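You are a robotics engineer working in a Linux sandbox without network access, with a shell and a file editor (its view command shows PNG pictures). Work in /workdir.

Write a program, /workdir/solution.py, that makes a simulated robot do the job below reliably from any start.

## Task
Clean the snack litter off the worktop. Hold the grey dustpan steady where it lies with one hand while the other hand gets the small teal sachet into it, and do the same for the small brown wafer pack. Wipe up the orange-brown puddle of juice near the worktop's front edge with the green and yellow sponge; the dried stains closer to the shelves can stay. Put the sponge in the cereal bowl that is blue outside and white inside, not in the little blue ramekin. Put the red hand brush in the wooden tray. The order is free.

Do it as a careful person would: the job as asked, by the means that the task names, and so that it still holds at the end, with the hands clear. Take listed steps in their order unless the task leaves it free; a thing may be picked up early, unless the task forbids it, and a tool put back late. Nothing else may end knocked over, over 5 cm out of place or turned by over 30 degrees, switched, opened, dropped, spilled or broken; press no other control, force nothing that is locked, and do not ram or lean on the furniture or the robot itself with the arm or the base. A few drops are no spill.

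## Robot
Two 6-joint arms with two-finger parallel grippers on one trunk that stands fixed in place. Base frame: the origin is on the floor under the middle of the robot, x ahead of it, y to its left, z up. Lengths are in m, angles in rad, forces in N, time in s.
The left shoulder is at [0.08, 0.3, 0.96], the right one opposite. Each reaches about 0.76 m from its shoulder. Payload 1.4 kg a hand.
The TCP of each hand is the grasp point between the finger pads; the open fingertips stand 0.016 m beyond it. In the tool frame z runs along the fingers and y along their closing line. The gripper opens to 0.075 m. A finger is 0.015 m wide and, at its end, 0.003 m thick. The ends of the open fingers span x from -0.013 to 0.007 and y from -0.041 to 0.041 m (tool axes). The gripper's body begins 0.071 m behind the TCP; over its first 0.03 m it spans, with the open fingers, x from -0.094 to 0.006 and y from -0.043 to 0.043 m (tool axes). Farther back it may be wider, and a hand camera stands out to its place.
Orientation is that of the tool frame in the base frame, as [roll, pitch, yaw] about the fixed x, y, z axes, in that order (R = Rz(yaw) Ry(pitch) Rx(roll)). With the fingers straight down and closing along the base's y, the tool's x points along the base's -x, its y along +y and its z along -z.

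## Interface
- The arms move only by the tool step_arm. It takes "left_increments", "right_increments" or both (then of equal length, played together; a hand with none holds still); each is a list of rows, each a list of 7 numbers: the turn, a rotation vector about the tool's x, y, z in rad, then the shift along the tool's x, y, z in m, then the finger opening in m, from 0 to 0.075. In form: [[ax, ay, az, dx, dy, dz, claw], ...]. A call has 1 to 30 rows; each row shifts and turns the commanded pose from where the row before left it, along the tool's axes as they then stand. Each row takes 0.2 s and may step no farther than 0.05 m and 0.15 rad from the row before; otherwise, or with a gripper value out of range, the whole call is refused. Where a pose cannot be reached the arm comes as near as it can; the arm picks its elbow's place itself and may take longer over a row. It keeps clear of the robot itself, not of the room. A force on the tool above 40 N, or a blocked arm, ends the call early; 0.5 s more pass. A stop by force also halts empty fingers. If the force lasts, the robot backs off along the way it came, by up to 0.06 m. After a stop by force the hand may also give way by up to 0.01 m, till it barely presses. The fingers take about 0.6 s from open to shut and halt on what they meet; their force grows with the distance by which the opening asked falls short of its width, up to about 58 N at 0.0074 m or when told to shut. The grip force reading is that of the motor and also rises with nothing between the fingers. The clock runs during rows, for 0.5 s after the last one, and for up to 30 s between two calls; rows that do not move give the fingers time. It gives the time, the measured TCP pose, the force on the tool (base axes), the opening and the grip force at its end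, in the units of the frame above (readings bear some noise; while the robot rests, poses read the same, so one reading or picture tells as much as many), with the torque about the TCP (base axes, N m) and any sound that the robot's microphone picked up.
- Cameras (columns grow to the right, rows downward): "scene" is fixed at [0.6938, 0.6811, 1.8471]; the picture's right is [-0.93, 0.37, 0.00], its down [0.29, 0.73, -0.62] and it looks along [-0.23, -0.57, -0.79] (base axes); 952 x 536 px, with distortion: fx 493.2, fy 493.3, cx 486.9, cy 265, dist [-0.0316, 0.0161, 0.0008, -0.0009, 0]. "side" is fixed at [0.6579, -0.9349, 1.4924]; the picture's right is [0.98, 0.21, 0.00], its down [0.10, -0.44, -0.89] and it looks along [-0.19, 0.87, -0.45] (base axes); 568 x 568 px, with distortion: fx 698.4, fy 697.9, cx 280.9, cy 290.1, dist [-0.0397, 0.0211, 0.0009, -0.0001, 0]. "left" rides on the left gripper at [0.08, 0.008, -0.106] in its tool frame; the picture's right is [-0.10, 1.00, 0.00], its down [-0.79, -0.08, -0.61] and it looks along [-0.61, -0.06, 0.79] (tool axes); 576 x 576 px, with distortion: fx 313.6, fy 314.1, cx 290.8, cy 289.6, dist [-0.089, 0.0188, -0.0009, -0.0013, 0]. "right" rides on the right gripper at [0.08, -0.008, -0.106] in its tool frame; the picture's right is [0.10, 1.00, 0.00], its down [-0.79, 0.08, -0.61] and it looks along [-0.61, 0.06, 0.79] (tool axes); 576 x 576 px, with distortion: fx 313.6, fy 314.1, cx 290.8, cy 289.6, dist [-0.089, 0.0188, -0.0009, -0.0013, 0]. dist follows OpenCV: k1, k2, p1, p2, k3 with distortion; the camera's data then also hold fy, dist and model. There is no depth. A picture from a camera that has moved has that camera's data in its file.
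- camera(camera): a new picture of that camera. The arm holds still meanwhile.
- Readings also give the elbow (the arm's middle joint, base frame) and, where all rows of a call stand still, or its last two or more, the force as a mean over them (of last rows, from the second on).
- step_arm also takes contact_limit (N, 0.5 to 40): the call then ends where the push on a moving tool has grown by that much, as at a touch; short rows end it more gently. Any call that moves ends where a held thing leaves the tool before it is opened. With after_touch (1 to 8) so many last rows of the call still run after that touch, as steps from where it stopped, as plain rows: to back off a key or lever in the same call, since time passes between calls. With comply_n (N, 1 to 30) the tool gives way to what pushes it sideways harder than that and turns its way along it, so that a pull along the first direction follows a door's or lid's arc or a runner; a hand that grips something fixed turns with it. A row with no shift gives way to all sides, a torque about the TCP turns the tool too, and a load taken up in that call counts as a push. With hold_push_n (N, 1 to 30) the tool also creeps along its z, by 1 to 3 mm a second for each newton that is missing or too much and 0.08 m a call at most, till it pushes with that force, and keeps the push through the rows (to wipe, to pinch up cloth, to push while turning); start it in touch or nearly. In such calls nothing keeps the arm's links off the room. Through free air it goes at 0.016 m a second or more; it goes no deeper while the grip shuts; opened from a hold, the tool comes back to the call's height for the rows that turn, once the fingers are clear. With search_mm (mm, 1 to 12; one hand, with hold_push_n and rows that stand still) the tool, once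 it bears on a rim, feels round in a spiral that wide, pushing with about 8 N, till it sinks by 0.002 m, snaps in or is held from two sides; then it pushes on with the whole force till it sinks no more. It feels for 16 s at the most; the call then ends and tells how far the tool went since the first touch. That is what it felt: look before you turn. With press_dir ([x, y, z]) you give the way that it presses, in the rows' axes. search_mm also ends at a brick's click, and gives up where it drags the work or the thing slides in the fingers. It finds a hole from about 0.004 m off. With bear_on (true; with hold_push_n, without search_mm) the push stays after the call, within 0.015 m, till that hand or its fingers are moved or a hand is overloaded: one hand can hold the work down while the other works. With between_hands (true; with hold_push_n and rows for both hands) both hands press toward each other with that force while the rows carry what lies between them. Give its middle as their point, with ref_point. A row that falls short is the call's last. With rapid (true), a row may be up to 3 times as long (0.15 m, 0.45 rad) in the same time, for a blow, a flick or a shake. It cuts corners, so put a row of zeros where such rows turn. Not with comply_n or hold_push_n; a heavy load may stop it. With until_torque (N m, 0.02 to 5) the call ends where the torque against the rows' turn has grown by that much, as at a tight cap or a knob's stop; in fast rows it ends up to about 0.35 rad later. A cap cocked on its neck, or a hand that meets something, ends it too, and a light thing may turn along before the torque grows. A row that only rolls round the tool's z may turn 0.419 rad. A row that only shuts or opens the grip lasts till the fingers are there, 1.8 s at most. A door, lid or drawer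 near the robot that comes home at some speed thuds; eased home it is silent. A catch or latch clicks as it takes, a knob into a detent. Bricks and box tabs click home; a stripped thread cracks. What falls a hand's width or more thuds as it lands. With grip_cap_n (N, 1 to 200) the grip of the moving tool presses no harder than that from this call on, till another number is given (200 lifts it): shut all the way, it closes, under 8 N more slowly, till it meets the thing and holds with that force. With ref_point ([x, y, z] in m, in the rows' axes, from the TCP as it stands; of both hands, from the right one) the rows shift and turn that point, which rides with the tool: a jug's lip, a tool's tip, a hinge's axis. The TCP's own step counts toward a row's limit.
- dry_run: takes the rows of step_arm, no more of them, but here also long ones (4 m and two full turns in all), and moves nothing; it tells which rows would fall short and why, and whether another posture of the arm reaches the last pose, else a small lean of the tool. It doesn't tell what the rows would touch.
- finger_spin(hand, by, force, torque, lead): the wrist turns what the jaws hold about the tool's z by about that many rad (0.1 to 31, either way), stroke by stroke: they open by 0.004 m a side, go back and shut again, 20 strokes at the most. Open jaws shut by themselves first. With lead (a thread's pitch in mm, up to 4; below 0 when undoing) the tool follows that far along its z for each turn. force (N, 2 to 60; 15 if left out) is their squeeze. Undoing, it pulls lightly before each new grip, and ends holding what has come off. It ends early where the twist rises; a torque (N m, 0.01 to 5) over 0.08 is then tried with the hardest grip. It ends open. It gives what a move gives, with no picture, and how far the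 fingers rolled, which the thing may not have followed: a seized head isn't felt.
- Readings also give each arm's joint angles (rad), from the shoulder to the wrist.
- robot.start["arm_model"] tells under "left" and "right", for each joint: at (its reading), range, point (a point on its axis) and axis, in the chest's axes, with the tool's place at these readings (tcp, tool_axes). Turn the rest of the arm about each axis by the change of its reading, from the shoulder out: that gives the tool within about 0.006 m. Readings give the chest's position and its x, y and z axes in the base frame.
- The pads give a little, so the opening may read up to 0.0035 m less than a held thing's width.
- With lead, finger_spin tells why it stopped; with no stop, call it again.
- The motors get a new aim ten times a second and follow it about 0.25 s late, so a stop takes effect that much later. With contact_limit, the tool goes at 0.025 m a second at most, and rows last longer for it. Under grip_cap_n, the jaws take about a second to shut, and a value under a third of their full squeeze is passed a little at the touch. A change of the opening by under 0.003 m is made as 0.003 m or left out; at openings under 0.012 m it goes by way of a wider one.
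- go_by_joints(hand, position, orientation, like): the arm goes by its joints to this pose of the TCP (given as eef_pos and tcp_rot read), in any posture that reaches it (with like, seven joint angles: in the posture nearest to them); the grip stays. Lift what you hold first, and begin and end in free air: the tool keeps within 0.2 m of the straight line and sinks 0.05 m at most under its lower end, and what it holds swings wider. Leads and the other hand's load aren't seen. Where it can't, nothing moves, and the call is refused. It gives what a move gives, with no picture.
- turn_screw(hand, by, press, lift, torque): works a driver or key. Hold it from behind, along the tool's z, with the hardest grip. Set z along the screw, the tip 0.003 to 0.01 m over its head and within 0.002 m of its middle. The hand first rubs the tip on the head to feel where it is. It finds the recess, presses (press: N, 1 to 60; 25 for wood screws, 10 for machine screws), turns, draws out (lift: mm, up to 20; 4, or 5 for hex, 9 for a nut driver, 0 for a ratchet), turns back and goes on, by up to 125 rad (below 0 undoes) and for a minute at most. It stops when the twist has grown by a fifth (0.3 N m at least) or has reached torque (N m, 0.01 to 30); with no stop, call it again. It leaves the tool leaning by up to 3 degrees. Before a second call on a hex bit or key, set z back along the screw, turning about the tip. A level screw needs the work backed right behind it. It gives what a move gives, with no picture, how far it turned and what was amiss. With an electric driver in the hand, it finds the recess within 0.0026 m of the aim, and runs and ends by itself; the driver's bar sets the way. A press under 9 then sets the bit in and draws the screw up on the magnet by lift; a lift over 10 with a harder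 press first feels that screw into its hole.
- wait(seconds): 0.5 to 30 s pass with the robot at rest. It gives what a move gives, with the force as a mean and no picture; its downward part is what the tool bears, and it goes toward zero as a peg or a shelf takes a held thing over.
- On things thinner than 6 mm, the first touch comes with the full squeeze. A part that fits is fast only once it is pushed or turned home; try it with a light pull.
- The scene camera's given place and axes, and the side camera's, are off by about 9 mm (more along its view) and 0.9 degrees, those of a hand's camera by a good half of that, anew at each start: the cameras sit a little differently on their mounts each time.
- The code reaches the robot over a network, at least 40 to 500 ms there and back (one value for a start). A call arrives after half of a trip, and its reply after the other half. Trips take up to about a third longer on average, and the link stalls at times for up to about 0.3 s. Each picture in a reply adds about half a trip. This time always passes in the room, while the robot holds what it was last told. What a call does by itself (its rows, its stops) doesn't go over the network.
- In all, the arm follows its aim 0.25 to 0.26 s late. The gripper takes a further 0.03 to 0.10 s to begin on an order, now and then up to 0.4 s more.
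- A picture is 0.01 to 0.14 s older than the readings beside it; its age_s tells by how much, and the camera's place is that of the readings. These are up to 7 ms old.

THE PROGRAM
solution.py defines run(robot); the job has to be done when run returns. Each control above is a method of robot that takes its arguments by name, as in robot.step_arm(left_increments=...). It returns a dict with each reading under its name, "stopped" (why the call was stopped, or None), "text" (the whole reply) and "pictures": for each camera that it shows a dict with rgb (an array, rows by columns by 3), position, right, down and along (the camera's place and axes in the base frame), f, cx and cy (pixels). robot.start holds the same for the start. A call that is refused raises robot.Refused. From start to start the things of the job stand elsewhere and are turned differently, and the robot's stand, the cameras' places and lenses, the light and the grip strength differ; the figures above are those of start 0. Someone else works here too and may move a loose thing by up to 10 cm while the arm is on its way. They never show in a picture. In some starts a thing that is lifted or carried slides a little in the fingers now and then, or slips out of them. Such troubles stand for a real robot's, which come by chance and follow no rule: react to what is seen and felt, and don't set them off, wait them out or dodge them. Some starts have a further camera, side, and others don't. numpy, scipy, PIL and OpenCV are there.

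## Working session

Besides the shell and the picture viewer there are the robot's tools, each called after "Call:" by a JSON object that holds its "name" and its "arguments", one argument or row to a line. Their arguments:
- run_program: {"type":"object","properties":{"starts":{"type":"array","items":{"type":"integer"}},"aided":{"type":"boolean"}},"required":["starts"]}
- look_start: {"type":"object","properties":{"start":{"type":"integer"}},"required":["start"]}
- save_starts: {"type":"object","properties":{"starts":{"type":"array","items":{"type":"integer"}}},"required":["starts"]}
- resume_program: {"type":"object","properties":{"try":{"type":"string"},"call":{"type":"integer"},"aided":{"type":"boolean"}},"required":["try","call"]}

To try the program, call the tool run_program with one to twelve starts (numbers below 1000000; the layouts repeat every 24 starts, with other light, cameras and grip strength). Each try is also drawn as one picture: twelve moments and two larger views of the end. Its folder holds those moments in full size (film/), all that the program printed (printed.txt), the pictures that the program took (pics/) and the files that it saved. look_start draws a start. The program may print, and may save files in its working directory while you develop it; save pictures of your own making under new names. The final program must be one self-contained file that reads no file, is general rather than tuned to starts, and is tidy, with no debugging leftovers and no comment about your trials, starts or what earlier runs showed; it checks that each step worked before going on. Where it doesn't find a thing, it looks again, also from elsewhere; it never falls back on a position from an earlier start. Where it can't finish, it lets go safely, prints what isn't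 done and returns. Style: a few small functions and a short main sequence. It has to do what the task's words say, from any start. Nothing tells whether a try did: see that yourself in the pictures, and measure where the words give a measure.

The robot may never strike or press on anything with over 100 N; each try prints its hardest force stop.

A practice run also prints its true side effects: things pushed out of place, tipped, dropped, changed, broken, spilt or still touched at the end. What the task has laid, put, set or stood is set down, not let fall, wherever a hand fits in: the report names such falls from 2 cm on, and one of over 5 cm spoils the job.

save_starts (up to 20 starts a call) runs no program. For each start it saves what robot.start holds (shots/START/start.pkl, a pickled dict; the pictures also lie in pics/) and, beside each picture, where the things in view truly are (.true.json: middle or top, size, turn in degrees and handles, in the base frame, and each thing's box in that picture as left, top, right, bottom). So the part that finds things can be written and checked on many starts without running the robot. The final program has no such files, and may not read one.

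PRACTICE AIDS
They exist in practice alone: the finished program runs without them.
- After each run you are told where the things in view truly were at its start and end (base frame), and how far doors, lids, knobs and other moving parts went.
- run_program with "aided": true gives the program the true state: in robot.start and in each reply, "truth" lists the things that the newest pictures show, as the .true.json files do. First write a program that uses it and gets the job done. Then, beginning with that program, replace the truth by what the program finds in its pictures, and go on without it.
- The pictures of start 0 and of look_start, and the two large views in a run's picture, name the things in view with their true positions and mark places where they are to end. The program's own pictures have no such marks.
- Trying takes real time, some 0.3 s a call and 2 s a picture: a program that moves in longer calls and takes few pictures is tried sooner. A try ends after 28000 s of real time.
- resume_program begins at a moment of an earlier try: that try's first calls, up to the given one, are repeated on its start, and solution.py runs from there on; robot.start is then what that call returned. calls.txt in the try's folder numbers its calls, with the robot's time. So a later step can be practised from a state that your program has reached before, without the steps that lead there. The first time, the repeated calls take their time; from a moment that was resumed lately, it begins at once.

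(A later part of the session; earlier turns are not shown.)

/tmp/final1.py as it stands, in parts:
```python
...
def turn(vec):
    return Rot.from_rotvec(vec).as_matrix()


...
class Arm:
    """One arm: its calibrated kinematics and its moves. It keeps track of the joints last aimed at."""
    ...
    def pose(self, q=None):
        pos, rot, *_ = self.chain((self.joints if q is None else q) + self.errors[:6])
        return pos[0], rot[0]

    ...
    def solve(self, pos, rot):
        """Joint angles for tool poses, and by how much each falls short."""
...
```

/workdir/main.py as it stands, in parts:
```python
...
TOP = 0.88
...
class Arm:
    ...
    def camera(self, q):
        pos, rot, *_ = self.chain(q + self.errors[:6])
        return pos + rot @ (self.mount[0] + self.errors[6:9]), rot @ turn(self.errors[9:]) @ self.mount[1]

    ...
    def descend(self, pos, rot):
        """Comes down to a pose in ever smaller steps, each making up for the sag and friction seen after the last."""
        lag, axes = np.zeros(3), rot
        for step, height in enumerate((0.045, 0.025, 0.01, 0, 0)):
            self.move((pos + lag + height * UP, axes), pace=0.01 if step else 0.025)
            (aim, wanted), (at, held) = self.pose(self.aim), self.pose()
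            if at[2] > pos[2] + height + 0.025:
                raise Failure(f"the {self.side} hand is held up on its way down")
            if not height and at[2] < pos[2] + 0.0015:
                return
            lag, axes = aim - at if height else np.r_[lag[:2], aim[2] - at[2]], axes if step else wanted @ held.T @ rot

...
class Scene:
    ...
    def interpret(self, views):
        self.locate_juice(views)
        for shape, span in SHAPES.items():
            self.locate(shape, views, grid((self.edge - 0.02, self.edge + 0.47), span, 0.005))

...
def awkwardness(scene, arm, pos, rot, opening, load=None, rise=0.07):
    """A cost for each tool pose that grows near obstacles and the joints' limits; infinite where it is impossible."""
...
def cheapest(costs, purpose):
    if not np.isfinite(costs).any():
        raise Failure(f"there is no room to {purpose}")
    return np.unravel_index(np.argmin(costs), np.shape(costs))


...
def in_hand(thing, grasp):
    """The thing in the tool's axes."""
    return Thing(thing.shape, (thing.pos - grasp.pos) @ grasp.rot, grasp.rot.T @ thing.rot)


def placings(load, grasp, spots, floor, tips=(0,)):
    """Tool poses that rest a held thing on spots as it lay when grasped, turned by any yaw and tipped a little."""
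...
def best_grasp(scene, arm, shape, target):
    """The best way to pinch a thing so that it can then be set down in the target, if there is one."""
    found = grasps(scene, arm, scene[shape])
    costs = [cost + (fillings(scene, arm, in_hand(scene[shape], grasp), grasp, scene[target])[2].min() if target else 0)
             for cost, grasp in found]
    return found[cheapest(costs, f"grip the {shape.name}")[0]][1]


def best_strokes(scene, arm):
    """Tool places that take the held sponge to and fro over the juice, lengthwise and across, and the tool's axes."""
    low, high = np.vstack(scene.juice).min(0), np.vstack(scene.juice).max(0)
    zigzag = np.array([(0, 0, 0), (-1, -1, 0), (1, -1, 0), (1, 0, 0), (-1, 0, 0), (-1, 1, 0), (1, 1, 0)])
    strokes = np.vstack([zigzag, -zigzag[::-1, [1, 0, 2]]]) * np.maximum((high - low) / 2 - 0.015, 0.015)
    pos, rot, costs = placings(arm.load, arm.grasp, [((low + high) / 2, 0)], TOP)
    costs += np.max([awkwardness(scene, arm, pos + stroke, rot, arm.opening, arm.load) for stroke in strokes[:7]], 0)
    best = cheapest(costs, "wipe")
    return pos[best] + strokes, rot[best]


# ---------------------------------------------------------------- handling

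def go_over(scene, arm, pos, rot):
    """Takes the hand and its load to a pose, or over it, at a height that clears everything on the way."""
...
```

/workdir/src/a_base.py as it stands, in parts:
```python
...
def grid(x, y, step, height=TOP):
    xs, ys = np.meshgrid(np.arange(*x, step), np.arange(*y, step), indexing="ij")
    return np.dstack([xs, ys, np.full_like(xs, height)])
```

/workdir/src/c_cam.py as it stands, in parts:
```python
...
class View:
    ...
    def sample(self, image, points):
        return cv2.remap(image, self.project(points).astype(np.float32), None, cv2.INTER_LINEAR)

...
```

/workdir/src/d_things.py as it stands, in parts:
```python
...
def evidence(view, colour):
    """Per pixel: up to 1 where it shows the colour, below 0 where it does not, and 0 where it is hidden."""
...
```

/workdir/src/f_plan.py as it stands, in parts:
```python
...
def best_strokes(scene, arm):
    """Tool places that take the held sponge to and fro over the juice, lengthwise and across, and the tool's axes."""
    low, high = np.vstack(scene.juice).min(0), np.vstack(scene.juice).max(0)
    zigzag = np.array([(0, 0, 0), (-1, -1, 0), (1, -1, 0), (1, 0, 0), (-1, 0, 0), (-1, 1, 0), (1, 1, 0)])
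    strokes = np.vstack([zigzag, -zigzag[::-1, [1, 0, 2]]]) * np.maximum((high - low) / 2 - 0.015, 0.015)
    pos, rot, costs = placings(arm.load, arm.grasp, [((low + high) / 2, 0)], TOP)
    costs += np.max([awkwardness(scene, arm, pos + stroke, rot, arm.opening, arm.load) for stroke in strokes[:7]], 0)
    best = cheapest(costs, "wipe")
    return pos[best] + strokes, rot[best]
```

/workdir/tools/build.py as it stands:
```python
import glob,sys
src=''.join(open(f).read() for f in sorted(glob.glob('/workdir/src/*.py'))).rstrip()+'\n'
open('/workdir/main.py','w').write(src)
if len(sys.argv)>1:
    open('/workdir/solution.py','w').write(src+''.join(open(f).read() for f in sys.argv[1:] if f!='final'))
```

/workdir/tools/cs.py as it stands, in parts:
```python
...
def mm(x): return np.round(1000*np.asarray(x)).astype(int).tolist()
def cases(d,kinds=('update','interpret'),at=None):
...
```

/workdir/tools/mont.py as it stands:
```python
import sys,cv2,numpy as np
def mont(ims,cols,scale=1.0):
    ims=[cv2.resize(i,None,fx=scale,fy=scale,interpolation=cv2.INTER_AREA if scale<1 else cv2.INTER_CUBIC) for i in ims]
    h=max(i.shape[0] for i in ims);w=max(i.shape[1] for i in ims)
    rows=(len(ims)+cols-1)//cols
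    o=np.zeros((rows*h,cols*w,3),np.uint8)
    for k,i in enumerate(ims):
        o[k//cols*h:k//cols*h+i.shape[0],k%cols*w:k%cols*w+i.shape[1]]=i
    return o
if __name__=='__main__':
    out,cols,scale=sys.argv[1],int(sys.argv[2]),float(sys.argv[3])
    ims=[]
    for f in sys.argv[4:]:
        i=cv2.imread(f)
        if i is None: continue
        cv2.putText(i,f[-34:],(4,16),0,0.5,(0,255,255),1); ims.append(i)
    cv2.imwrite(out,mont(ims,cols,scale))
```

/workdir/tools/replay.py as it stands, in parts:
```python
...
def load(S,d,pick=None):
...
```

View /workdir/view/a.png

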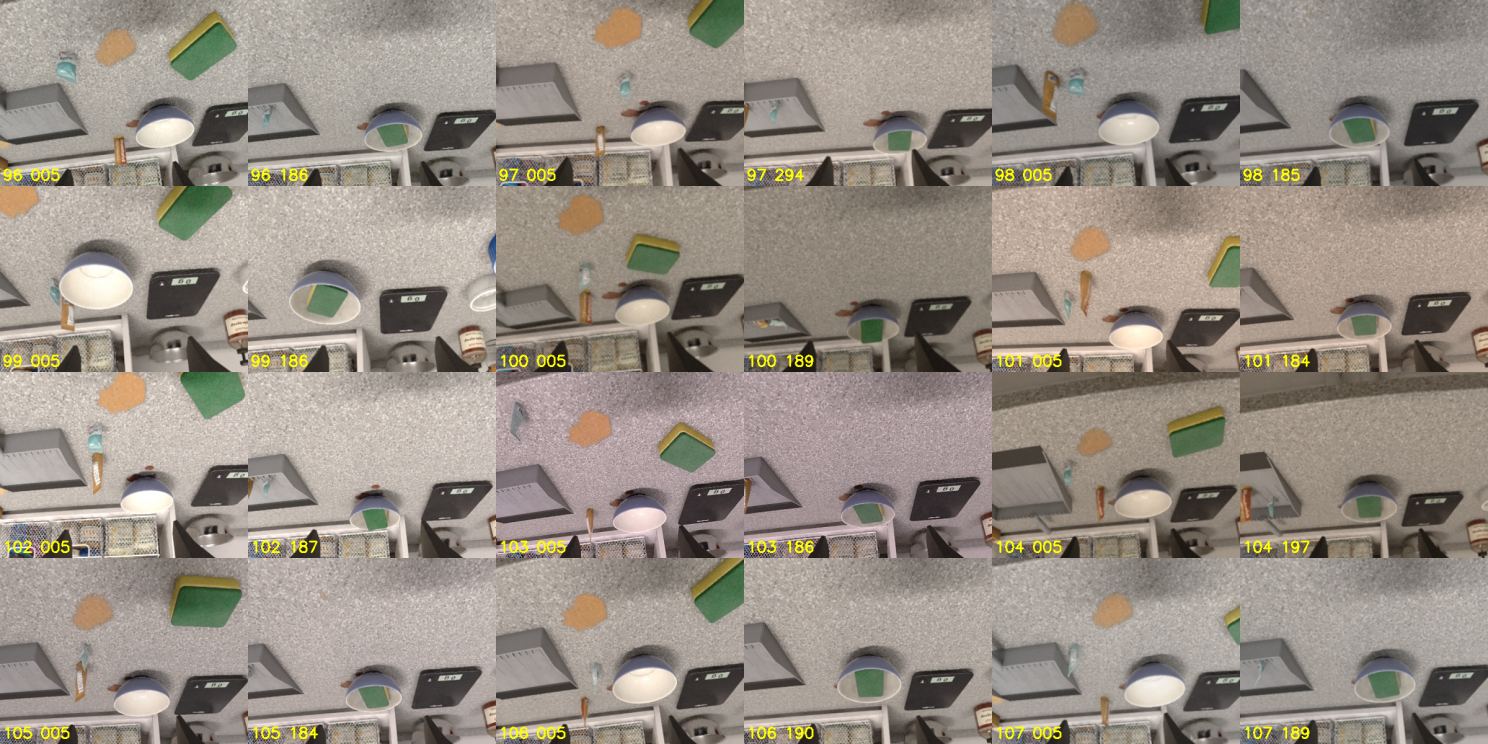

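```bash
cd /workdir; python3 - <<'E'
import sys,glob;sys.path[:0]=['/workdir/tools']
import numpy as np,cv2
from mont import mont
ims=[]
for s,idx in ((105,(1,-9,-8,-5,-2)),(99,(1,-9,-8,-5,-2))):
    L=sorted(glob.glob(f'runs/023_start{s}/pics/*_left.png'))[1:]
    print([f[-12:-9] for f in L])
    for i in (1,-12,-11,-10,-5,-2):
        f=L[i];im=cv2.imread(f)[:400].copy();cv2.putText(im,f'{s} '+f[-12:-9],(4,390),0,.8,(0,255,255),2);ims.append(im)
cv2.imwrite('view/a.png',mont(ims,4,.66))
E
python3 tools/mont.py view/b.png 3 0.55 runs/023_start97/film/0[6-9]*.png $(ls runs/023_start97/pics/*_left.png | sed -n '12,13p')
```

```text
['002', '005', '007', '010', '012', '015', '080', '082', '104', '106', '109', '111', '132', '134', '140', '142', '161', '163', '175', '177', '181', '184', '186', '188', '190', '192']
['002', '005', '007', '010', '012', '015', '082', '084', '106', '108', '111', '113', '134', '136', '143', '145', '164', '166', '177', '179', '184', '186', '188', '190', '192', '195']
```

View /workdir/view/a.png

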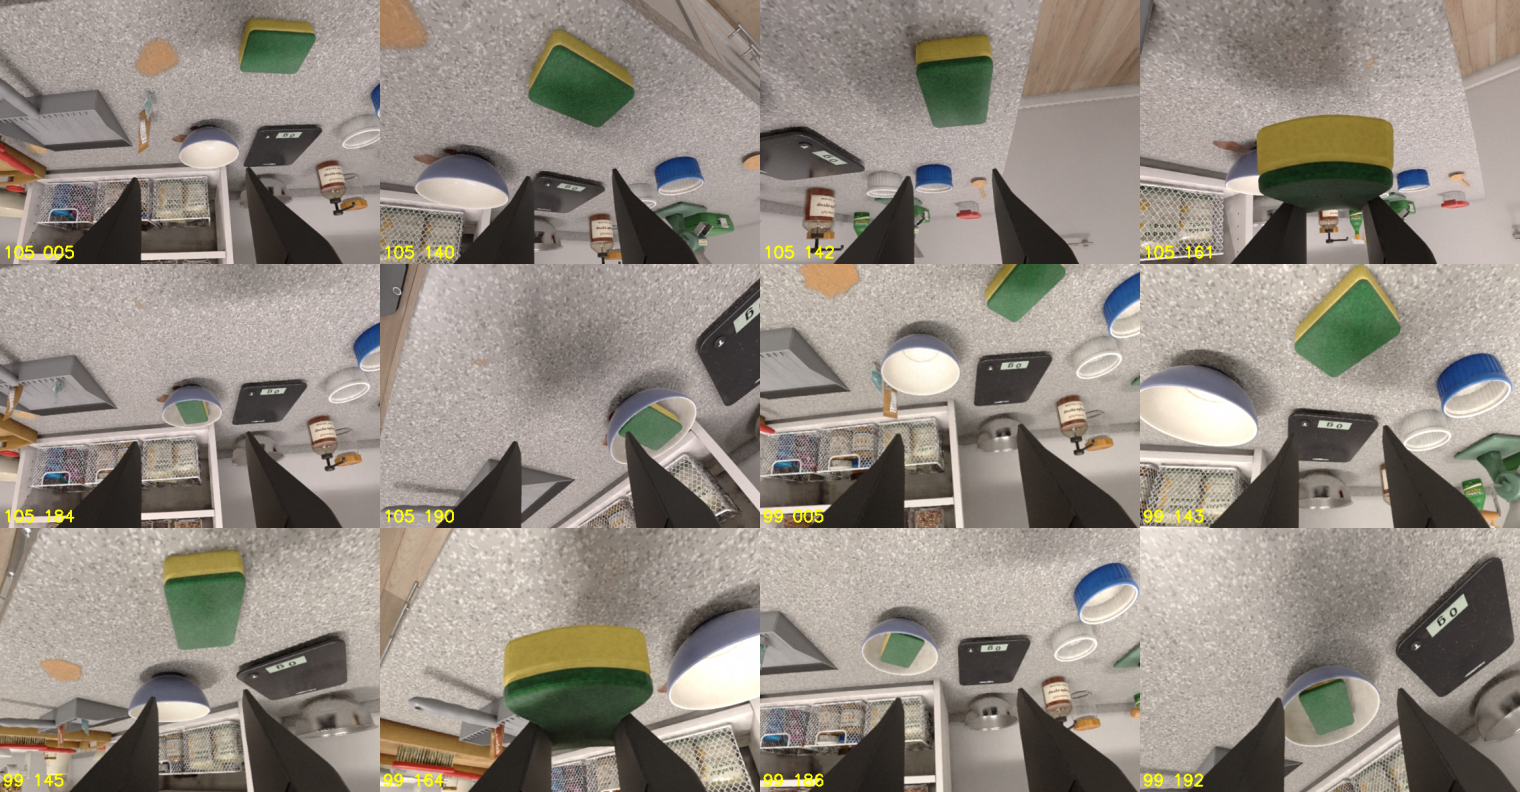

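View /workdir/view/b.png

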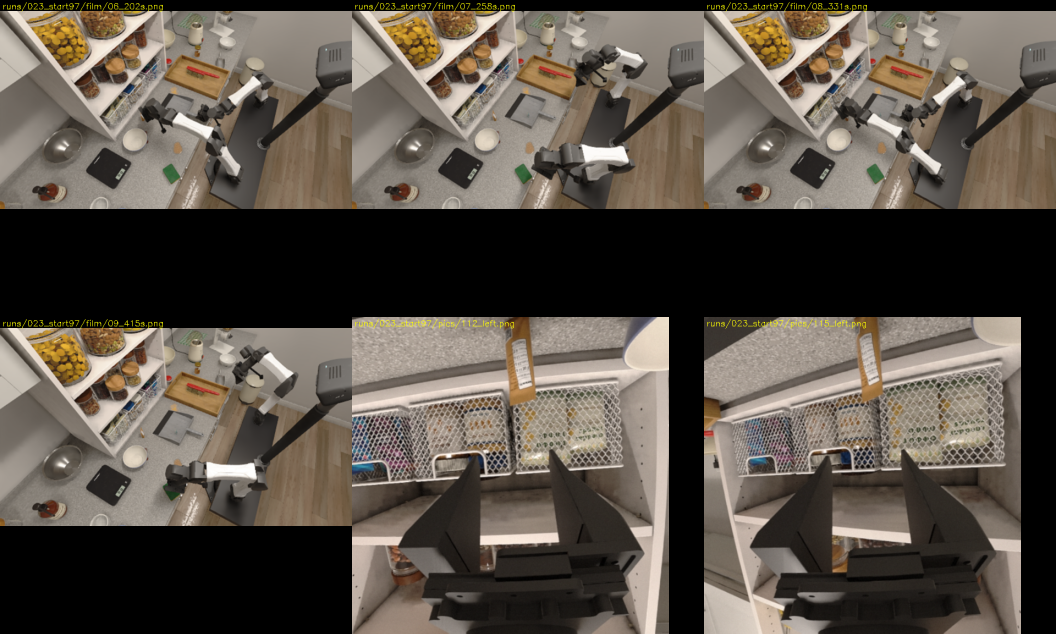

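```bash
cd /workdir; cp -r src src_023; python3 tools/build.py tools/dev.py
```

```text
(no output)
```

Call:
{"name": "run_program", "arguments": {
  "starts": [97,105]
}}

```text
start 97: the program ran to its end; ended at 378 s after 174 calls; force stops 0; side effects: none; picture: runs/024_start97/film.png
truly, at the start (base frame, m): dustpan middle [0.542, 0.05, 0.912], turned 0.0 degrees; mint sachet middle [0.544, 0.303, 0.913], turned -40.0 degrees; wafer pack middle [0.762, 0.218, 0.927], turned 119.0 degrees; sponge middle [0.404, 0.453, 0.896]; cereal bowl middle [0.693, 0.386, 0.914], turned -171.0 degrees; hand brush middle [0.479, -0.125, 0.919], turned 0.0 degrees; wooden tray middle [0.585, -0.33, 0.911], turned 0.0 degrees; flour scoop middle [0.48, -0.6, 0.901], turned -70.0 degrees; kitchen scale tare button middle [0.664, 0.535, 0.899], slid to -0.0 (shut 0.0, open 0.002)
truly, at the end (base frame, m): dustpan middle [0.544, 0.047, 0.912], turned 1.0 degrees; mint sachet middle [0.557, 0.088, 0.916]; wafer pack middle [0.559, 0.003, 0.929]; sponge middle [0.701, 0.387, 0.922], turned 0.0 degrees; cereal bowl middle [0.693, 0.386, 0.914], turned -171.0 degrees; hand brush middle [0.548, -0.338, 0.928], turned 0.0 degrees; wooden tray middle [0.585, -0.33, 0.911], turned 0.0 degrees; flour scoop middle [0.48, -0.6, 0.901], turned -70.0 degrees; kitchen scale tare button middle [0.664, 0.535, 0.899], slid to -0.0 (shut 0.0, open 0.002); jar lid middle [0.7, -0.58, 0.972], turned -90.0 degrees
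truly, parts that move: kitchen scale tare button slides from 0 (shut) to 2 (open) mm: -0 at the start, -0 to -0 on the way, -0 at the end; top right pantry counter drawer slides from 0 (shut) to 705 (open) mm: 0 at the start, 0 to 0 on the way, 0 at the end; dial turns from 0 (shut) to 355 (open) degrees: 0 at the start, 0 to 0 on the way, 0 at the end; second right pantry counter drawer slides from 0 (shut) to 705 (open) mm: 0 at the start, 0 to 0 on the way, 0 at the end; left pantry counter cupboard door turns from 0 (shut) to 94 (open) degrees: 0 at the start, 0 to 0 on the way, 0 at the end; middle pantry counter cupboard door turns from 0 (shut) to 94 (open) degrees: 0 at the start, 0 to 0 on the way, 0 at the end

start 105: the program ran to its end; ended at 418 s after 185 calls; force stops 0; side effects: none; picture: runs/024_start105/film.png
truly, at the start (base frame, m): dustpan middle [0.542, 0.0, 0.912], turned 0.0 degrees; mint sachet middle [0.525, 0.214, 0.913], turned -9.0 degrees; wafer pack middle [0.577, 0.193, 0.927], turned 131.0 degrees; sponge middle [0.424, 0.427, 0.896]; cereal bowl middle [0.666, 0.332, 0.914], turned 46.0 degrees; hand brush middle [0.579, -0.178, 0.919], turned 178.0 degrees; wooden tray middle [0.585, -0.38, 0.911], turned 0.0 degrees; flour scoop middle [0.48, -0.65, 0.901], turned -70.0 degrees; kitchen scale tare button middle [0.664, 0.485, 0.899], slid to -0.0 (shut 0.0, open 0.002)
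truly, at the end (base frame, m): dustpan middle [0.543, -0.003, 0.912], turned -1.0 degrees; mint sachet middle [0.564, 0.04, 0.916]; wafer pack middle [0.54, -0.047, 0.929]; sponge middle [0.674, 0.334, 0.923], turned -169.0 degrees; cereal bowl middle [0.666, 0.332, 0.914], turned 46.0 degrees; hand brush middle [0.587, -0.382, 0.928], turned 177.0 degrees; wooden tray middle [0.585, -0.38, 0.911], turned 0.0 degrees; flour scoop middle [0.48, -0.65, 0.901], turned -70.0 degrees; kitchen scale tare button middle [0.664, 0.485, 0.899], slid to -0.0 (shut 0.0, open 0.002); ramekin middle [0.52, 0.71, 0.903], turned -90.0 degrees
truly, parts that move: kitchen scale tare button slides from 0 (shut) to 2 (open) mm: -0 at the start, -0 to -0 on the way, -0 at the end; top right pantry counter drawer slides from 0 (shut) to 705 (open) mm: 0 at the start, 0 to 0 on the way, 0 at the end; dial turns from 0 (shut) to 355 (open) degrees: 0 at the start, 0 to 0 on the way, 0 at the end; second right pantry counter drawer slides from 0 (shut) to 705 (open) mm: 0 at the start, 0 to 0 on the way, 0 at the end; left pantry counter cupboard door turns from 0 (shut) to 94 (open) degrees: 0 at the start, 0 to 0 on the way, 0 at the end; middle pantry counter cupboard door turns from 0 (shut) to 94 (open) degrees: 0 at the start, 0 to 0 on the way, 0 at the end
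```

```bash
cd /workdir; grep "down\|juice\|grip" runs/024_start97/trace.txt | cut -c1-140; grep "juice" runs/024_start105/trace.txt; cat tools/calls.py; n=$(grep -n "see wafer" runs/024_start97/trace.txt | head -1 | cut -d: -f2 | cut -d' ' -f1); python3 tools/calls.py runs/024_start97 $((n-4)) $((n+8))
```

```text
26 juice [971]
35 down [507, -141, 50] r p30 h-2 l0 err [0, 0, 1] aim [0, -1, -4] e1.43 F [1.0, 0.0, 2.0]
36 grip r (60,) 36 52.4
44 down [566, -357, 64] r p30 h-2 l0 err [-1, 0, 1] aim [7, 0, 19] e1.17 F [13.0, -2.0, 0.0]
60 down [417, 35, 51] r p60 h-1 l0 err [0, 0, -2] aim [2, -2, -8] e1.80 F [-1.0, -0.0, 1.0]
61 grip r (15,) 22 16.3
70 down [552, 286, 48] l p40 h-50 l0 err [0, 0, 1] aim [1, 0, -7] e1.38 F [-0.0, -1.0, 2.0]
71 grip l (4,) 3 4.9
77 down [563, 72, 55] l p40 h-49 l0 err [-1, -1, 1] aim [2, 0, 5] e1.18 F [5.0, -1.0, 1.0]
93 down [768, 196, 74] l p70 h-25 l0 err [0, 1, -3] aim [2, 1, 13] e0.63 F [-0.0, -1.0, -2.0]
94 grip l (4,) 2 5.9
101 down [562, -13, 77] l p70 h-84 l-0 err [-1, 0, 2] aim [0, -2, -4] e1.18 F [-2.0, 1.0, 0.0]
120 down [420, 442, 23] l p40 h-30 l0 err [-1, 1, 0] aim [-1, 0, -5] e1.95 F [0.0, 0.0, 2.0]
121 grip l (12,) 42 7.4
128 down [453, 280, 23] l p40 h-30 l0 err [2, 0, 1] aim [0, 0, -8] e2.10 F [1.0, 1.0, 4.0]
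132 juice []
139 down [709, 366, 62] l p60 h-0 l0 err [1, 1, 1] aim [2, 2, -9] e1.12 F [6.0, 1.0, 2.0]
174 juice []
26 juice [848]
132 juice [52]
142 juice []
185 juice []
import sys,pickle;sys.path[:0]=['/workdir']
import numpy as np,types,main as S
from scipy.spatial.transform import Rotation as Rot
d=sys.argv[1];start,log=pickle.load(open(d+'/log.pkl','rb'))
np.set_printoptions(precision=2,suppress=True,linewidth=200)
for i in range(int(sys.argv[2])-1,int(sys.argv[3])):
    n,k,r=log[i]
    if n!='step_arm': print(i+1,n,k);continue
    s='left' if 'left_increments' in k else 'right';rows=np.array(k[s+'_increments'])
    R=Rot.from_euler('xyz',r[s+'_tcp_rot']).as_matrix();z=R[:,2]
    print(i+1,s[0],len(rows),f"t{r['time_s']:.0f}",np.round(1000*np.array(r[s+'_eef_pos'])).astype(int),f"p{np.degrees(np.arccos(-z[2])):.0f}h{np.degrees(np.arctan2(z[1],z[0])):.0f}",'q',np.array(r[s+'_joint angles'])[S.JOINTS],'F',np.round(r[s+'_ft_force']),'o',round(1000*r[s+'_opening'],1),str(r['stopped'] or '')[:50],*[f'{a}:{str(b)[:150]}' for a,b in r.items() if 'reach' in a or 'sound' in a or 'short' in a])
84 camera {'camera': 'left'}
85 l 10 t199 [ 675  210 1038] p58h-0 q [0.18 0.73 0.89 0.52 1.72 0.05] F [-15.   3.  -5.] o 56.6 
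86 camera {'camera': 'left'}
87 l 5 t201 [ 680  234 1041] p58h-17 q [ 0.07  0.74  0.87  0.53  1.37 -0.15] F [-14.  -0.  -6.] o 56.6 
88 camera {'camera': 'left'}
89 l 6 t207 [ 753  220 1052] p72h-22 q [ 0.05  1.07  0.39  0.44  1.26 -0.14] F [6. 1. 0.] o 56.6 
90 l 5 t209 [763 219 980] p68h-23 q [ 0.05  1.16  0.46  0.37  1.25 -0.15] F [ 7. -0.  0.] o 56.6 
91 l 2 t210 [766 218 990] p69h-23 q [ 0.05  1.18  0.4   0.38  1.24 -0.16] F [-4. -0.  0.] o 56.6 
92 l 6 t212 [767 222 936] p67h-23 q [ 0.04  1.15  0.65  0.19  1.24 -0.16] F [ 6. -1.  2.] o 56.6 
93 l 2 t213 [766 221 944] p68h-23 q [ 0.04  1.15  0.63  0.21  1.24 -0.16] F [-0. -1. -2.] o 56.6 
94 l 6 t219 [765 221 948] p68h-23 q [ 0.04  1.14  0.62  0.22  1.24 -0.17] F [ 8. -1.  1.] o 1.9 
95 l 4 t220 [764 218 990] p68h-23 q [ 0.05  1.21  0.33  0.44  1.24 -0.17] F [-4. -0. -1.] o 1.9 
96 l 18 t225 [ 566    9 1051] p68h-83 q [ 0.3   0.83  0.71  0.78  0.57 -0.67] F [-12.   3.  -5.] o 1.9 
```

```bash
cd /workdir; cat > solution.py <<'E'
def run(robot):
    s = robot.start
    print({k: s[k] for k in s if k.startswith("left_") or k in ("time_s", "stopped")})
    robot.camera(camera="left"); robot.camera(camera="scene")
E
```

```text
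(no output)
```

Call:
{"name": "resume_program", "arguments": {
  "try": "023_start97",
  "call": 97
}}

```text
start 97: the program ran to its end; ended at 214 s after 2 calls; force stops 0; side effects: dustpan is still touched; sponge was laid on the spill, not wiped over it; picture: runs/025_start97/film.png
truly, at the start (base frame, m): dustpan middle [0.542, 0.05, 0.912], turned 0.0 degrees; mint sachet middle [0.544, 0.303, 0.913], turned -40.0 degrees; wafer pack middle [0.762, 0.218, 0.927], turned 119.0 degrees; sponge middle [0.404, 0.453, 0.896]; cereal bowl middle [0.693, 0.386, 0.914], turned -171.0 degrees; hand brush middle [0.479, -0.125, 0.919], turned 0.0 degrees; wooden tray middle [0.585, -0.33, 0.911], turned 0.0 degrees; flour scoop middle [0.48, -0.6, 0.901], turned -70.0 degrees; kitchen scale tare button middle [0.664, 0.535, 0.899], slid to -0.0 (shut 0.0, open 0.002)
truly, at the end (base frame, m): dustpan middle [0.543, 0.049, 0.912], turned 0.0 degrees; mint sachet middle [0.564, 0.092, 0.917]; wafer pack middle [0.762, 0.218, 0.927], turned 119.0 degrees; sponge middle [0.404, 0.453, 0.896], turned -28.0 degrees; cereal bowl middle [0.693, 0.386, 0.914], turned -171.0 degrees; hand brush middle [0.548, -0.338, 0.928], turned 0.0 degrees; wooden tray middle [0.585, -0.33, 0.911], turned 0.0 degrees; cracker bag middle [0.877, 0.252, 0.994], turned -90.0 degrees; peanut butter jar middle [0.898, 0.138, 0.99], turned -90.0 degrees; cracker bag middle [0.933, 0.254, 0.998], turned -88.0 degrees; cracker bag middle [0.903, 0.331, 0.989], turned -85.0 degrees; jar lid middle [0.898, 0.138, 1.044], turned -90.0 degrees; cracker basket middle [0.945, 0.293, 0.995], turned 2.0 degrees; almond butter jar middle [0.899, 0.057, 0.99],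 turned -87.0 degrees; spread basket middle [0.944, 0.093, 0.995], turned -89.0 degrees; cracker bag middle [0.959, 0.333, 0.99], turned -88.0 degrees
truly, parts that move: kitchen scale tare button slides from 0 (shut) to 2 (open) mm: -0 at the start, -0 to -0 on the way, -0 at the end; top right pantry counter drawer slides from 0 (shut) to 705 (open) mm: 0 at the start, 0 to 0 on the way, 0 at the end; dial turns from 0 (shut) to 355 (open) degrees: 0 at the start, 0 to 0 on the way, 0 at the end; second right pantry counter drawer slides from 0 (shut) to 705 (open) mm: 0 at the start, 0 to 0 on the way, 0 at the end
{'stopped': None, 'time_s': 213.2, 'left_eef_pos': [0.7731, 0.2189, 0.9721], 'left_tcp_rot': [3.047, 1.211, 2.641], 'left_ft_force': [4.0, -1.0, 1.4], 'left_ft_torque': [-0.01, -0.02, 0.03], 'left_opening': 0.056, 'left_finger_force': 0.1, 'left_joint angles': [0.047, 1.203, 0.0, 0.433, 0.314, 1.241, -0.164], 'left_elbow': [0.3262, 0.2872, 1.0551]}
```

```bash
cd /workdir; python3 tools/build.py final; cmp solution.py /tmp/final1.py && echo restored; export OMP_NUM_THREADS=1; cat > /tmp/fr.py <<'E'
import sys,pickle,glob,types;sys.path[:0]=['/workdir']
import numpy as np,main as S
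np.set_printoptions(precision=3,suppress=True,linewidth=200)
out={}
for d in sorted(glob.glob('runs/024_*')+glob.glob('runs/020_*')+glob.glob('runs/019_*')):
    start,log=pickle.load(open(d+'/log.pkl','rb'))
    a=S.Arm(types.SimpleNamespace(start=start),'left');p,R=a.pose();rows=[]
    for i,(n,k,r) in enumerate(log):
        if 'left_increments' not in k: continue
        P,RR=[],[]
        for row in k['left_increments']:
            p=p+R@row[3:6];R=R@S.turn(row[:3]);P.append(p);RR.append(R)
        q=a.solve(np.array(P),np.array(RR))[0];at=np.array(r['left_joint angles'])[S.JOINTS]
        rows.append((i+1,q,at))
    out[d]=rows
    lag=np.array([q[-1]-at for _,q,at in rows]);print(d[5:],'lo',np.percentile(lag,10,0),'hi',np.percentile(lag,90,0))
pickle.dump(out,open('/tmp/fr.pkl','wb'))
for i,q,at in out['runs/024_start97']:
    if 87<=i<=95: print(i,q[-1],q[-1]-at)
E
python3 /tmp/fr.py
```

```text
restored
019_start31 lo [-0.001 -0.02  -0.023 -0.017 -0.01  -0.003] hi [0.008 0.015 0.019 0.016 0.011 0.013]
019_start33 lo [-0.005 -0.015 -0.017 -0.013 -0.011 -0.007] hi [0.001 0.014 0.013 0.012 0.005 0.005]
019_start34 lo [-0.005 -0.013 -0.025 -0.011 -0.009 -0.008] hi [0.003 0.017 0.01  0.017 0.006 0.007]
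019_start35 lo [-0.005 -0.017 -0.015 -0.016 -0.014 -0.007] hi [0.005 0.014 0.015 0.011 0.009 0.008]
019_start36 lo [-0.005 -0.012 -0.014 -0.014 -0.011 -0.005] hi [0.002 0.016 0.009 0.009 0.006 0.008]
019_start37 lo [-0.006 -0.015 -0.021 -0.015 -0.01  -0.007] hi [0.002 0.016 0.01  0.014 0.002 0.005]
020_start38 lo [-0.007 -0.019 -0.021 -0.01  -0.008 -0.009] hi [0.003 0.015 0.016 0.015 0.006 0.008]
020_start39 lo [-0.005 -0.011 -0.019 -0.011 -0.011 -0.006] hi [0.005 0.016 0.011 0.015 0.007 0.007]
020_start40 lo [-0.006 -0.012 -0.023 -0.012 -0.01  -0.006] hi [0.003 0.015 0.007 0.015 0.003 0.006]
020_start41 lo [-0.005 -0.018 -0.017 -0.015 -0.01  -0.007] hi [0.004 0.013 0.014 0.014 0.006 0.007]
020_start42 lo [-0.005 -0.015 -0.016 -0.015 -0.01  -0.008] hi [0.003 0.013 0.011 0.011 0.01  0.006]
020_start43 lo [-0.006 -0.012 -0.02  -0.008 -0.011 -0.006] hi [0.005 0.015 0.006 0.019 0.007 0.008]
020_start44 lo [-0.004 -0.012 -0.02  -0.01  -0.011 -0.007] hi [0.004 0.014 0.009 0.015 0.008 0.007]
020_start45 lo [-0.005 -0.013 -0.018 -0.013 -0.01  -0.007] hi [0.003 0.013 0.007 0.013 0.009 0.005]
020_start46 lo [-0.004 -0.018 -0.016 -0.018 -0.006 -0.006] hi [0.007 0.014 0.011 0.013 0.008 0.01 ]
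020_start47 lo [-0.007 -0.014 -0.014 -0.013 -0.012 -0.005] hi [0.003 0.011 0.012 0.014 0.009 0.007]
024_start105 lo [-0.003 -0.014 -0.017 -0.011 -0.008 -0.006] hi [0.005 0.013 0.009 0.013 0.01  0.007]
024_start97 lo [-0.005 -0.007 -0.03  -0.012 -0.009 -0.006] hi [0.004 0.018 0.008 0.015 0.013 0.007]
87 [ 0.059  0.76   0.849  0.538  1.365 -0.156] [-0.006  0.018 -0.017  0.011 -0.005 -0.002]
89 [ 0.049  1.123  0.285  0.498  1.256 -0.142] [-0.003  0.05  -0.109  0.055 -0.006  0.001]
90 [ 0.046  1.229  0.285  0.459  1.243 -0.159] [-0.003  0.068 -0.171  0.091 -0.003 -0.007]
91 [ 0.044  1.22   0.341  0.406  1.238 -0.168] [-0.005  0.042 -0.06   0.027 -0.006 -0.007]
92 [ 0.041  1.14   0.634  0.193  1.236 -0.169] [-0.003 -0.01  -0.015  0.003 -0.007 -0.008]
93 [ 0.044  1.143  0.587  0.237  1.239 -0.168] [-0.001 -0.004 -0.041  0.026 -0.004 -0.007]
94 [ 0.044  1.143  0.587  0.237  1.239 -0.168] [-0.001  0.003 -0.038  0.015 -0.    -0.002]
95 [ 0.044  1.236  0.285  0.443  1.24  -0.167] [-0.005  0.026 -0.043  0.007  0.001  0.001]
```

```bash
cd /workdir; export OMP_NUM_THREADS=1; cat > /tmp/sp.py <<'E'
import sys,glob;sys.path[:0]=['/workdir/tools']
from cs import *
ims=[]
for d in sorted(glob.glob('runs/019_*')+glob.glob('runs/020_*')+glob.glob('runs/022_*')+glob.glob('runs/024_*')):
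    o=[]
    for n,kind,shape,sc,views in cases(d,('locate_juice',)):
        if sc.spill is None: continue
        plan=sc.spill
        seen=sum(v.sample(np.float32(~v.hidden),plan) for v in views);wet=sum(v.sample(np.float32(S.evidence(v,'juice')>0),plan) for v in views)
        m=np.uint8(wet>.6*seen+.1);r=[int(cv2.morphologyEx(m,cv2.MORPH_OPEN,np.ones((k,k))).sum()) for k in (1,2,3)]
        o.append(f"{len(views)}v{r}h{(seen<.5).mean():.2f}".replace(' ',''))
        if r[1] and len(views)==1:
            v=views[0];c=plan.mean((0,1));im=v.sample(v.rgb,S.grid((c[0]-.06,c[0]+.06),(c[1]-.06,c[1]+.06),.0006))[:200,:200,::-1].copy()
            cv2.putText(im,f'{d[-3:]} {r}',(2,12),0,.4,(0,0,255),1);ims.append(im)
    print(d[5:],*o)
cv2.imwrite('view/a.png',mont(ims,6,1))
E
python3 /tmp/sp.py
```

```text
019_start31 1v[0,0,0]h0.09 12v[0,0,0]h0.00
019_start33 1v[29,14,9]h0.13 1v[1,0,0]h0.13 12v[0,0,0]h0.00
019_start34 1v[3,0,0]h0.19 12v[0,0,0]h0.00
019_start35 1v[6,0,0]h0.09 12v[0,0,0]h0.00
019_start36 1v[13,10,0]h0.11 12v[11,9,9]h0.00 1v[0,0,0]h0.11 12v[0,0,0]h0.00
019_start37 1v[41,8,0]h0.05 12v[0,0,0]h0.00
020_start38 1v[198,133,67]h0.25 1v[40,16,0]h0.25 12v[0,0,0]h0.00
020_start39 1v[54,37,33]h0.08 1v[6,0,0]h0.09 12v[0,0,0]h0.00
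020_start40 1v[1,0,0]h0.16 12v[0,0,0]h0.00
020_start41 1v[54,51,51]h0.16 1v[0,0,0]h0.16 12v[0,0,0]h0.00
020_start42 1v[26,7,0]h0.12 12v[3,0,0]h0.00
020_start43 1v[234,156,61]h0.12 1v[41,40,36]h0.09 1v[10,0,0]h0.09 12v[0,0,0]h0.00
020_start44 1v[180,95,23]h0.13 1v[22,4,0]h0.12 12v[0,0,0]h0.00
020_start45 1v[2,0,0]h0.10 12v[0,0,0]h0.00
020_start46 1v[6,0,0]h0.24 12v[0,0,0]h0.00
020_start47 1v[15,0,0]h0.09 12v[0,0,0]h0.00
022_start25 1v[2,0,0]h0.09 12v[0,0,0]h0.00 12v[0,0,0]h0.00
022_start27 1v[3,0,0]h0.21 12v[0,0,0]h0.00
022_start28 1v[0,0,0]h0.08 12v[0,0,0]h0.00
022_start32 1v[31,28,26]h0.01 1v[0,0,0]h0.02 12v[0,0,0]h0.00
024_start105 1v[55,54,52]h0.05 1v[0,0,0]h0.05 12v[0,0,0]h0.00
024_start97 1v[1,0,0]h0.21 12v[0,0,0]h0.00
```

View /workdir/view/a.png

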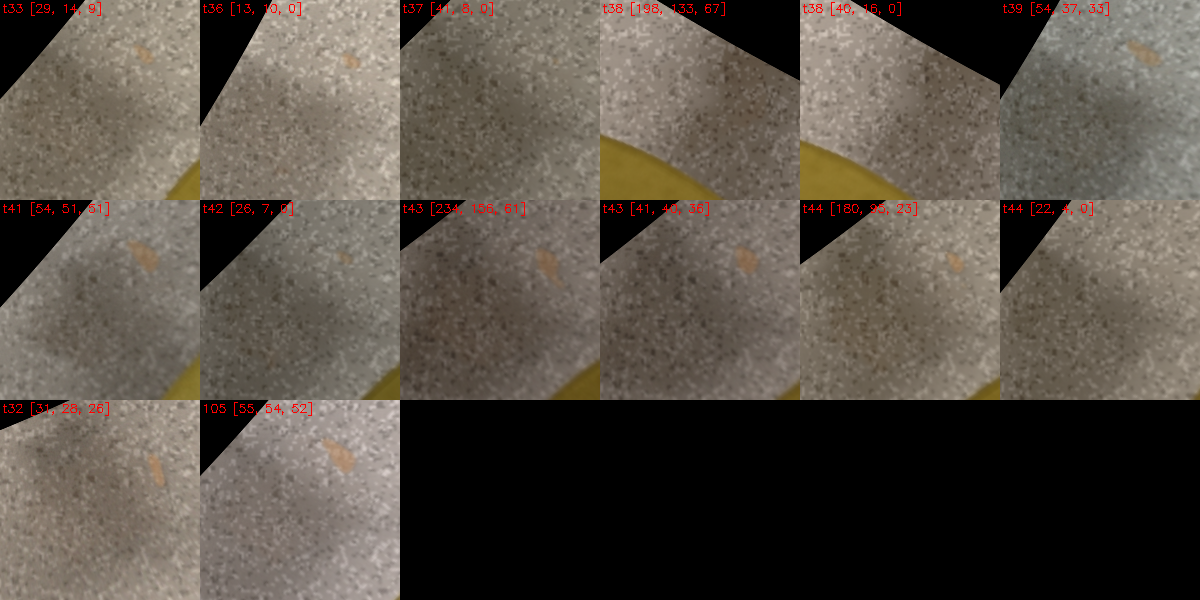

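```bash
cd /workdir; export OMP_NUM_THREADS=1; cp main.py /tmp/main_old.py; python3 - <<'E'
def sub(p,*pairs):
    s=open(p).read()
    for a,b in pairs:
        assert s.count(a)==1,(p,a,s.count(a));s=s.replace(a,b)
    open(p,'w').write(s)
sub('src/b_arm.py',("if at[2] > pos[2] + height + 0.025:","if at[2] > max(pos[2] + height + 0.025, aim[2] + 0.02):"))
sub('src/f_plan.py',("""[((low + high) / 2, 0)], TOP)
""","""[((low + high) / 2, 0)], TOP)
    pos[:, :2] += 0.02 * rot[:, :2, 0]  # a pitched hand presses the sponge mostly on its far half
"""))
E
python3 tools/build.py; cat > /tmp/wp.py <<'E'
import sys,glob;sys.path[:0]=['/workdir/tools','/tmp']
from cs import *
import main_old as O
def desc(rot):
    z=rot[:,2];return f"p{np.degrees(np.arccos(-z[2])):.0f}h{np.degrees(np.arctan2(z[1],z[0])):.0f}"
got=[]
_c=S.cheapest
def spy(c,p): got.append(np.min(c));return _c(c,p)
S.cheapest=O.cheapest=spy
for d in sys.argv[1:]:
    for n,kind,shape,sc,views in cases(d,('update',)):
        if shape is not S.SPONGE or not sc.juice: continue
        a=sc.left;g=S.best_grasp(sc,a,S.SPONGE,S.BOWL);a.grasp=g;a.load=S.in_hand(sc.things.pop(S.SPONGE),g);a.reply['left_opening']=.042;o=[]
        for M in (O,S):
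            try: st,r=M.best_strokes(sc,a);o.append(f"{mm(st[0])[:2]}{desc(r)} c{got[-1]:.1f}")
            except Exception as e: o.append(repr(e))
        print(int(d.split('start')[1])%24,*o,flush=True);break
E
python3 /tmp/wp.py runs/019_* runs/022_* runs/018_start24 runs/018_start30 > /tmp/a.txt & python3 /tmp/wp.py runs/020_* runs/021_start26 runs/021_start29 > /tmp/b.txt; wait; sort -n /tmp/a.txt /tmp/b.txt
```

```text
0 [448, 293]p40h-46 c1.7 [438, 304]p40h-46 c1.7
1 [456, 279]p40h-37 c1.7 [443, 288]p40h-37 c1.7
2 [395, 242]p40h38 c2.1 [383, 233]p40h38 c2.1
3 [405, 138]p30h-41 c2.0 [391, 149]p30h-41 c2.0
4 [460, 236]p40h54 c1.8 [451, 224]p40h54 c1.8
5 [437, 240]p40h-1 c1.7 [422, 240]p40h-1 c1.7
6 [462, 286]p40h39 c1.7 [450, 276]p40h39 c1.7
7 [439, 241]p40h53 c1.7 [430, 229]p40h53 c1.7
8 [498, 238]p40h-72 c1.9 [493, 253]p40h-72 c1.8
9 [442, 239]p40h55 c1.9 [434, 226]p40h55 c1.9
10 [441, 237]p30h-5 c3.2 [438, 254]p30h-80 c2.6
11 [440, 294]p40h-47 c1.7 [430, 305]p40h-47 c1.7
12 [447, 287]p40h67 c1.8 [437, 275]p40h52 c1.9
13 [443, 186]p30h51 c2.4 [429, 176]p30h36 c2.4
14 [427, 208]p40h-24 c1.7 [413, 214]p40h-24 c1.7
15 [447, 350]p40h67 c1.9 [441, 336]p40h67 c1.9
16 [449, 291]p40h-15 c1.7 [434, 295]p40h-15 c1.7
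17 [390, 256]p40h55 c1.9 [382, 243]p40h55 c2.0
18 [444, 283]p40h68 c1.9 [435, 271]p40h53 c1.9
19 [446, 196]p40h46 c2.0 [435, 185]p40h46 c2.0
20 [450, 297]p40h43 c2.1 [435, 294]p40h13 c2.1
21 [439, 357]p40h69 c1.7 [433, 343]p40h69 c1.8
22 [397, 249]p40h-33 c1.7 [385, 257]p40h-33 c1.7
23 [448, 289]p40h-41 c1.7 [436, 299]p40h-41 c1.7
```

```bash
cd /workdir; export OMP_NUM_THREADS=1; python3 - <<'E'
def sub(p,*pairs):
    s=open(p).read()
    for a,b in pairs:
        assert s.count(a)==1,(p,a,s.count(a));s=s.replace(a,b)
    open(p,'w').write(s)
sub('src/f_plan.py',("""    pos[:, :2] += 0.02 * rot[:, :2, 0]  # a pitched hand presses the sponge mostly on its far half
""",""),("np.maximum((high - low) / 2 - 0.015, 0.015)","np.maximum((high - low) / 2 - 0.006, 0.022)"))
E
python3 tools/build.py; python3 /tmp/wp.py runs/019_* runs/022_* runs/018_start24 runs/018_start30 > /tmp/a.txt & python3 /tmp/wp.py runs/020_* runs/021_start26 runs/021_start29 > /tmp/b.txt; wait; sort -n /tmp/a.txt /tmp/b.txt | awk '{print $1,$3,$4,$6,$7}' | sed 's/[0-9]*\]//g' | paste - - -
```

```text
0 p40h-46 c1.7 p40h-46 c1.7	1 p40h-37 c1.7 p40h-37 c1.7	2 p40h38 c2.1 p40h23 c2.5
3 p30h-41 c2.0 p30h-41 c2.1	4 p40h54 c1.8 p40h54 c1.8	5 p40h-1 c1.7 p40h-1 c1.7
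6 p40h39 c1.7 p40h39 c1.7	7 p40h53 c1.7 p40h38 c1.8	8 p40h-72 c1.9 p40h-72 c2.2
9 p40h55 c1.9 p40h55 c2.0	10 p30h-5 c3.2 p30h-5 c5.5	11 p40h-47 c1.7 p40h-47 c1.7
12 p40h67 c1.8 p40h67 c1.9	13 p30h51 c2.4 p30h21 c2.5	14 p40h-24 c1.7 p40h-24 c1.7
15 p40h67 c1.9 p40h67 c1.9	16 p40h-15 c1.7 p40h-15 c1.7	17 p40h55 c1.9 p40h55 c2.0
18 p40h68 c1.9 p40h68 c1.9	19 p40h46 c2.0 p40h31 c2.0	20 p40h43 c2.1 p40h-2 c2.2
21 p40h69 c1.7 p40h69 c1.7	22 p40h-33 c1.7 p40h-33 c1.7	23 p40h-41 c1.7 p40h-41 c1.7
```

```bash
cd /workdir; export OMP_NUM_THREADS=1; python3 - <<'E'
p='src/f_plan.py';s=open(p).read()
s=s[:s.index('def best_strokes')]+'''def best_strokes(scene, arm):
    """Tool places that take the sponge to and fro over the juice, as widely as there is room, and the tool's axes."""
    low, high = np.vstack(scene.juice).min(0), np.vstack(scene.juice).max(0)
    zigzag = np.array([(0, 0, 0), (-1, -1, 0), (1, -1, 0), (1, 0, 0), (-1, 0, 0), (-1, 1, 0), (1, 1, 0)])
    strokes = np.vstack([zigzag, -zigzag[::-1, [1, 0, 2]]]) * np.maximum((high - low) / 2 - 0.006, 0.022)
    pos, rot, costs = placings(arm.load, arm.grasp, [((low + high) / 2, 0)], TOP)
    shares = np.array([1, 0.7, 0.4])
    crowding = [[awkwardness(scene, arm, pos + share * stroke, rot, arm.opening, arm.load) for stroke in strokes[:7]]
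                for share in shares]
    width, best = cheapest(costs + np.max(crowding, 1) + 6 * (1 - shares[:, None]), "wipe")
    return pos[best] + shares[width] * strokes, rot[best]


'''
open(p,'w').write(s)
E
python3 tools/build.py; sed -i 's/{mm(st\[0\])\[:2\]}/{mm(st[1]-st[0])[:2]}/' /tmp/wp.py; time python3 /tmp/wp.py runs/019_start34 runs/022_start27 runs/021_start26 runs/022_start32; python3 tools/build.py tools/dev.py; awk 'length>120' main.py; diff /tmp/final1.py main.py
```

```text
10 [-18, -24]p30h-5 c3.2 [-19, -23]p30h-5 c4.9
3 [-16, -21]p30h-41 c2.0 [-25, -30]p30h-41 c2.1
2 [-16, -21]p40h38 c2.1 [-25, -30]p40h23 c2.5
8 [-17, -21]p40h-72 c1.9 [-26, -30]p40h-72 c2.2
185c185
<             if at[2] > pos[2] + height + 0.025:
---
>             if at[2] > max(pos[2] + height + 0.025, aim[2] + 0.02):
758c758
<     """Tool places that take the held sponge to and fro over the juice, lengthwise and across, and the tool's axes."""
---
>     """Tool places that take the sponge to and fro over the juice, as widely as there is room, and the tool's axes."""
761c761
<     strokes = np.vstack([zigzag, -zigzag[::-1, [1, 0, 2]]]) * np.maximum((high - low) / 2 - 0.015, 0.015)
---
>     strokes = np.vstack([zigzag, -zigzag[::-1, [1, 0, 2]]]) * np.maximum((high - low) / 2 - 0.006, 0.022)
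763,765c763,767
<     costs += np.max([awkwardness(scene, arm, pos + stroke, rot, arm.opening, arm.load) for stroke in strokes[:7]], 0)
<     best = cheapest(costs, "wipe")
<     return pos[best] + strokes, rot[best]
---
>     shares = np.array([1, 0.7, 0.4])
>     crowding = [[awkwardness(scene, arm, pos + share * stroke, rot, arm.opening, arm.load) for stroke in strokes[:7]]
>                 for share in shares]
>     width, best = cheapest(costs + np.max(crowding, 1) + 6 * (1 - shares[:, None]), "wipe")
>     return pos[best] + shares[width] * strokes, rot[best]
real	0m7.755s
user	0m6.319s
sys	0m0.239s
```

```bash
cd /workdir; python3 tools/build.py final; python3 -c "import solution"; cp solution.py /tmp/final2.py; cp -r src src_026; tail -25 solution.py
```

```text
        scene.right.release()
        scene.right.park()
    pick_up(scene, arm, shape, target)
    if shape is SPONGE:
        wipe(scene, arm)
    put_in(scene, arm, target)


def run(robot):
    scene, tries = Scene(robot), collections.Counter()
    mishaps = (Failure, robot.Refused, ValueError, cv2.error)
    for sideways in itertools.islice(itertools.cycle((0, 0.04, -0.04)), ROUNDS):
        try:
            scene.survey(sideways)
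            due = [chore for chore in chores(scene) if tries[chore] < TRIES]
            if not due:
                break
            for chore in sorted(due, key=lambda chore: tries[chore] // 2):
                tries[chore] += 1
                do_chore(scene, *chore)
        except mishaps as mishap:
            print(f"Starting over: {mishap}")
        withdraw(scene, mishaps)
    for shape, target in chores(scene):
        print(f"Not done: {'wiping up the juice, then ' * (shape is SPONGE)}the {shape.name} into the {target.name}")
```

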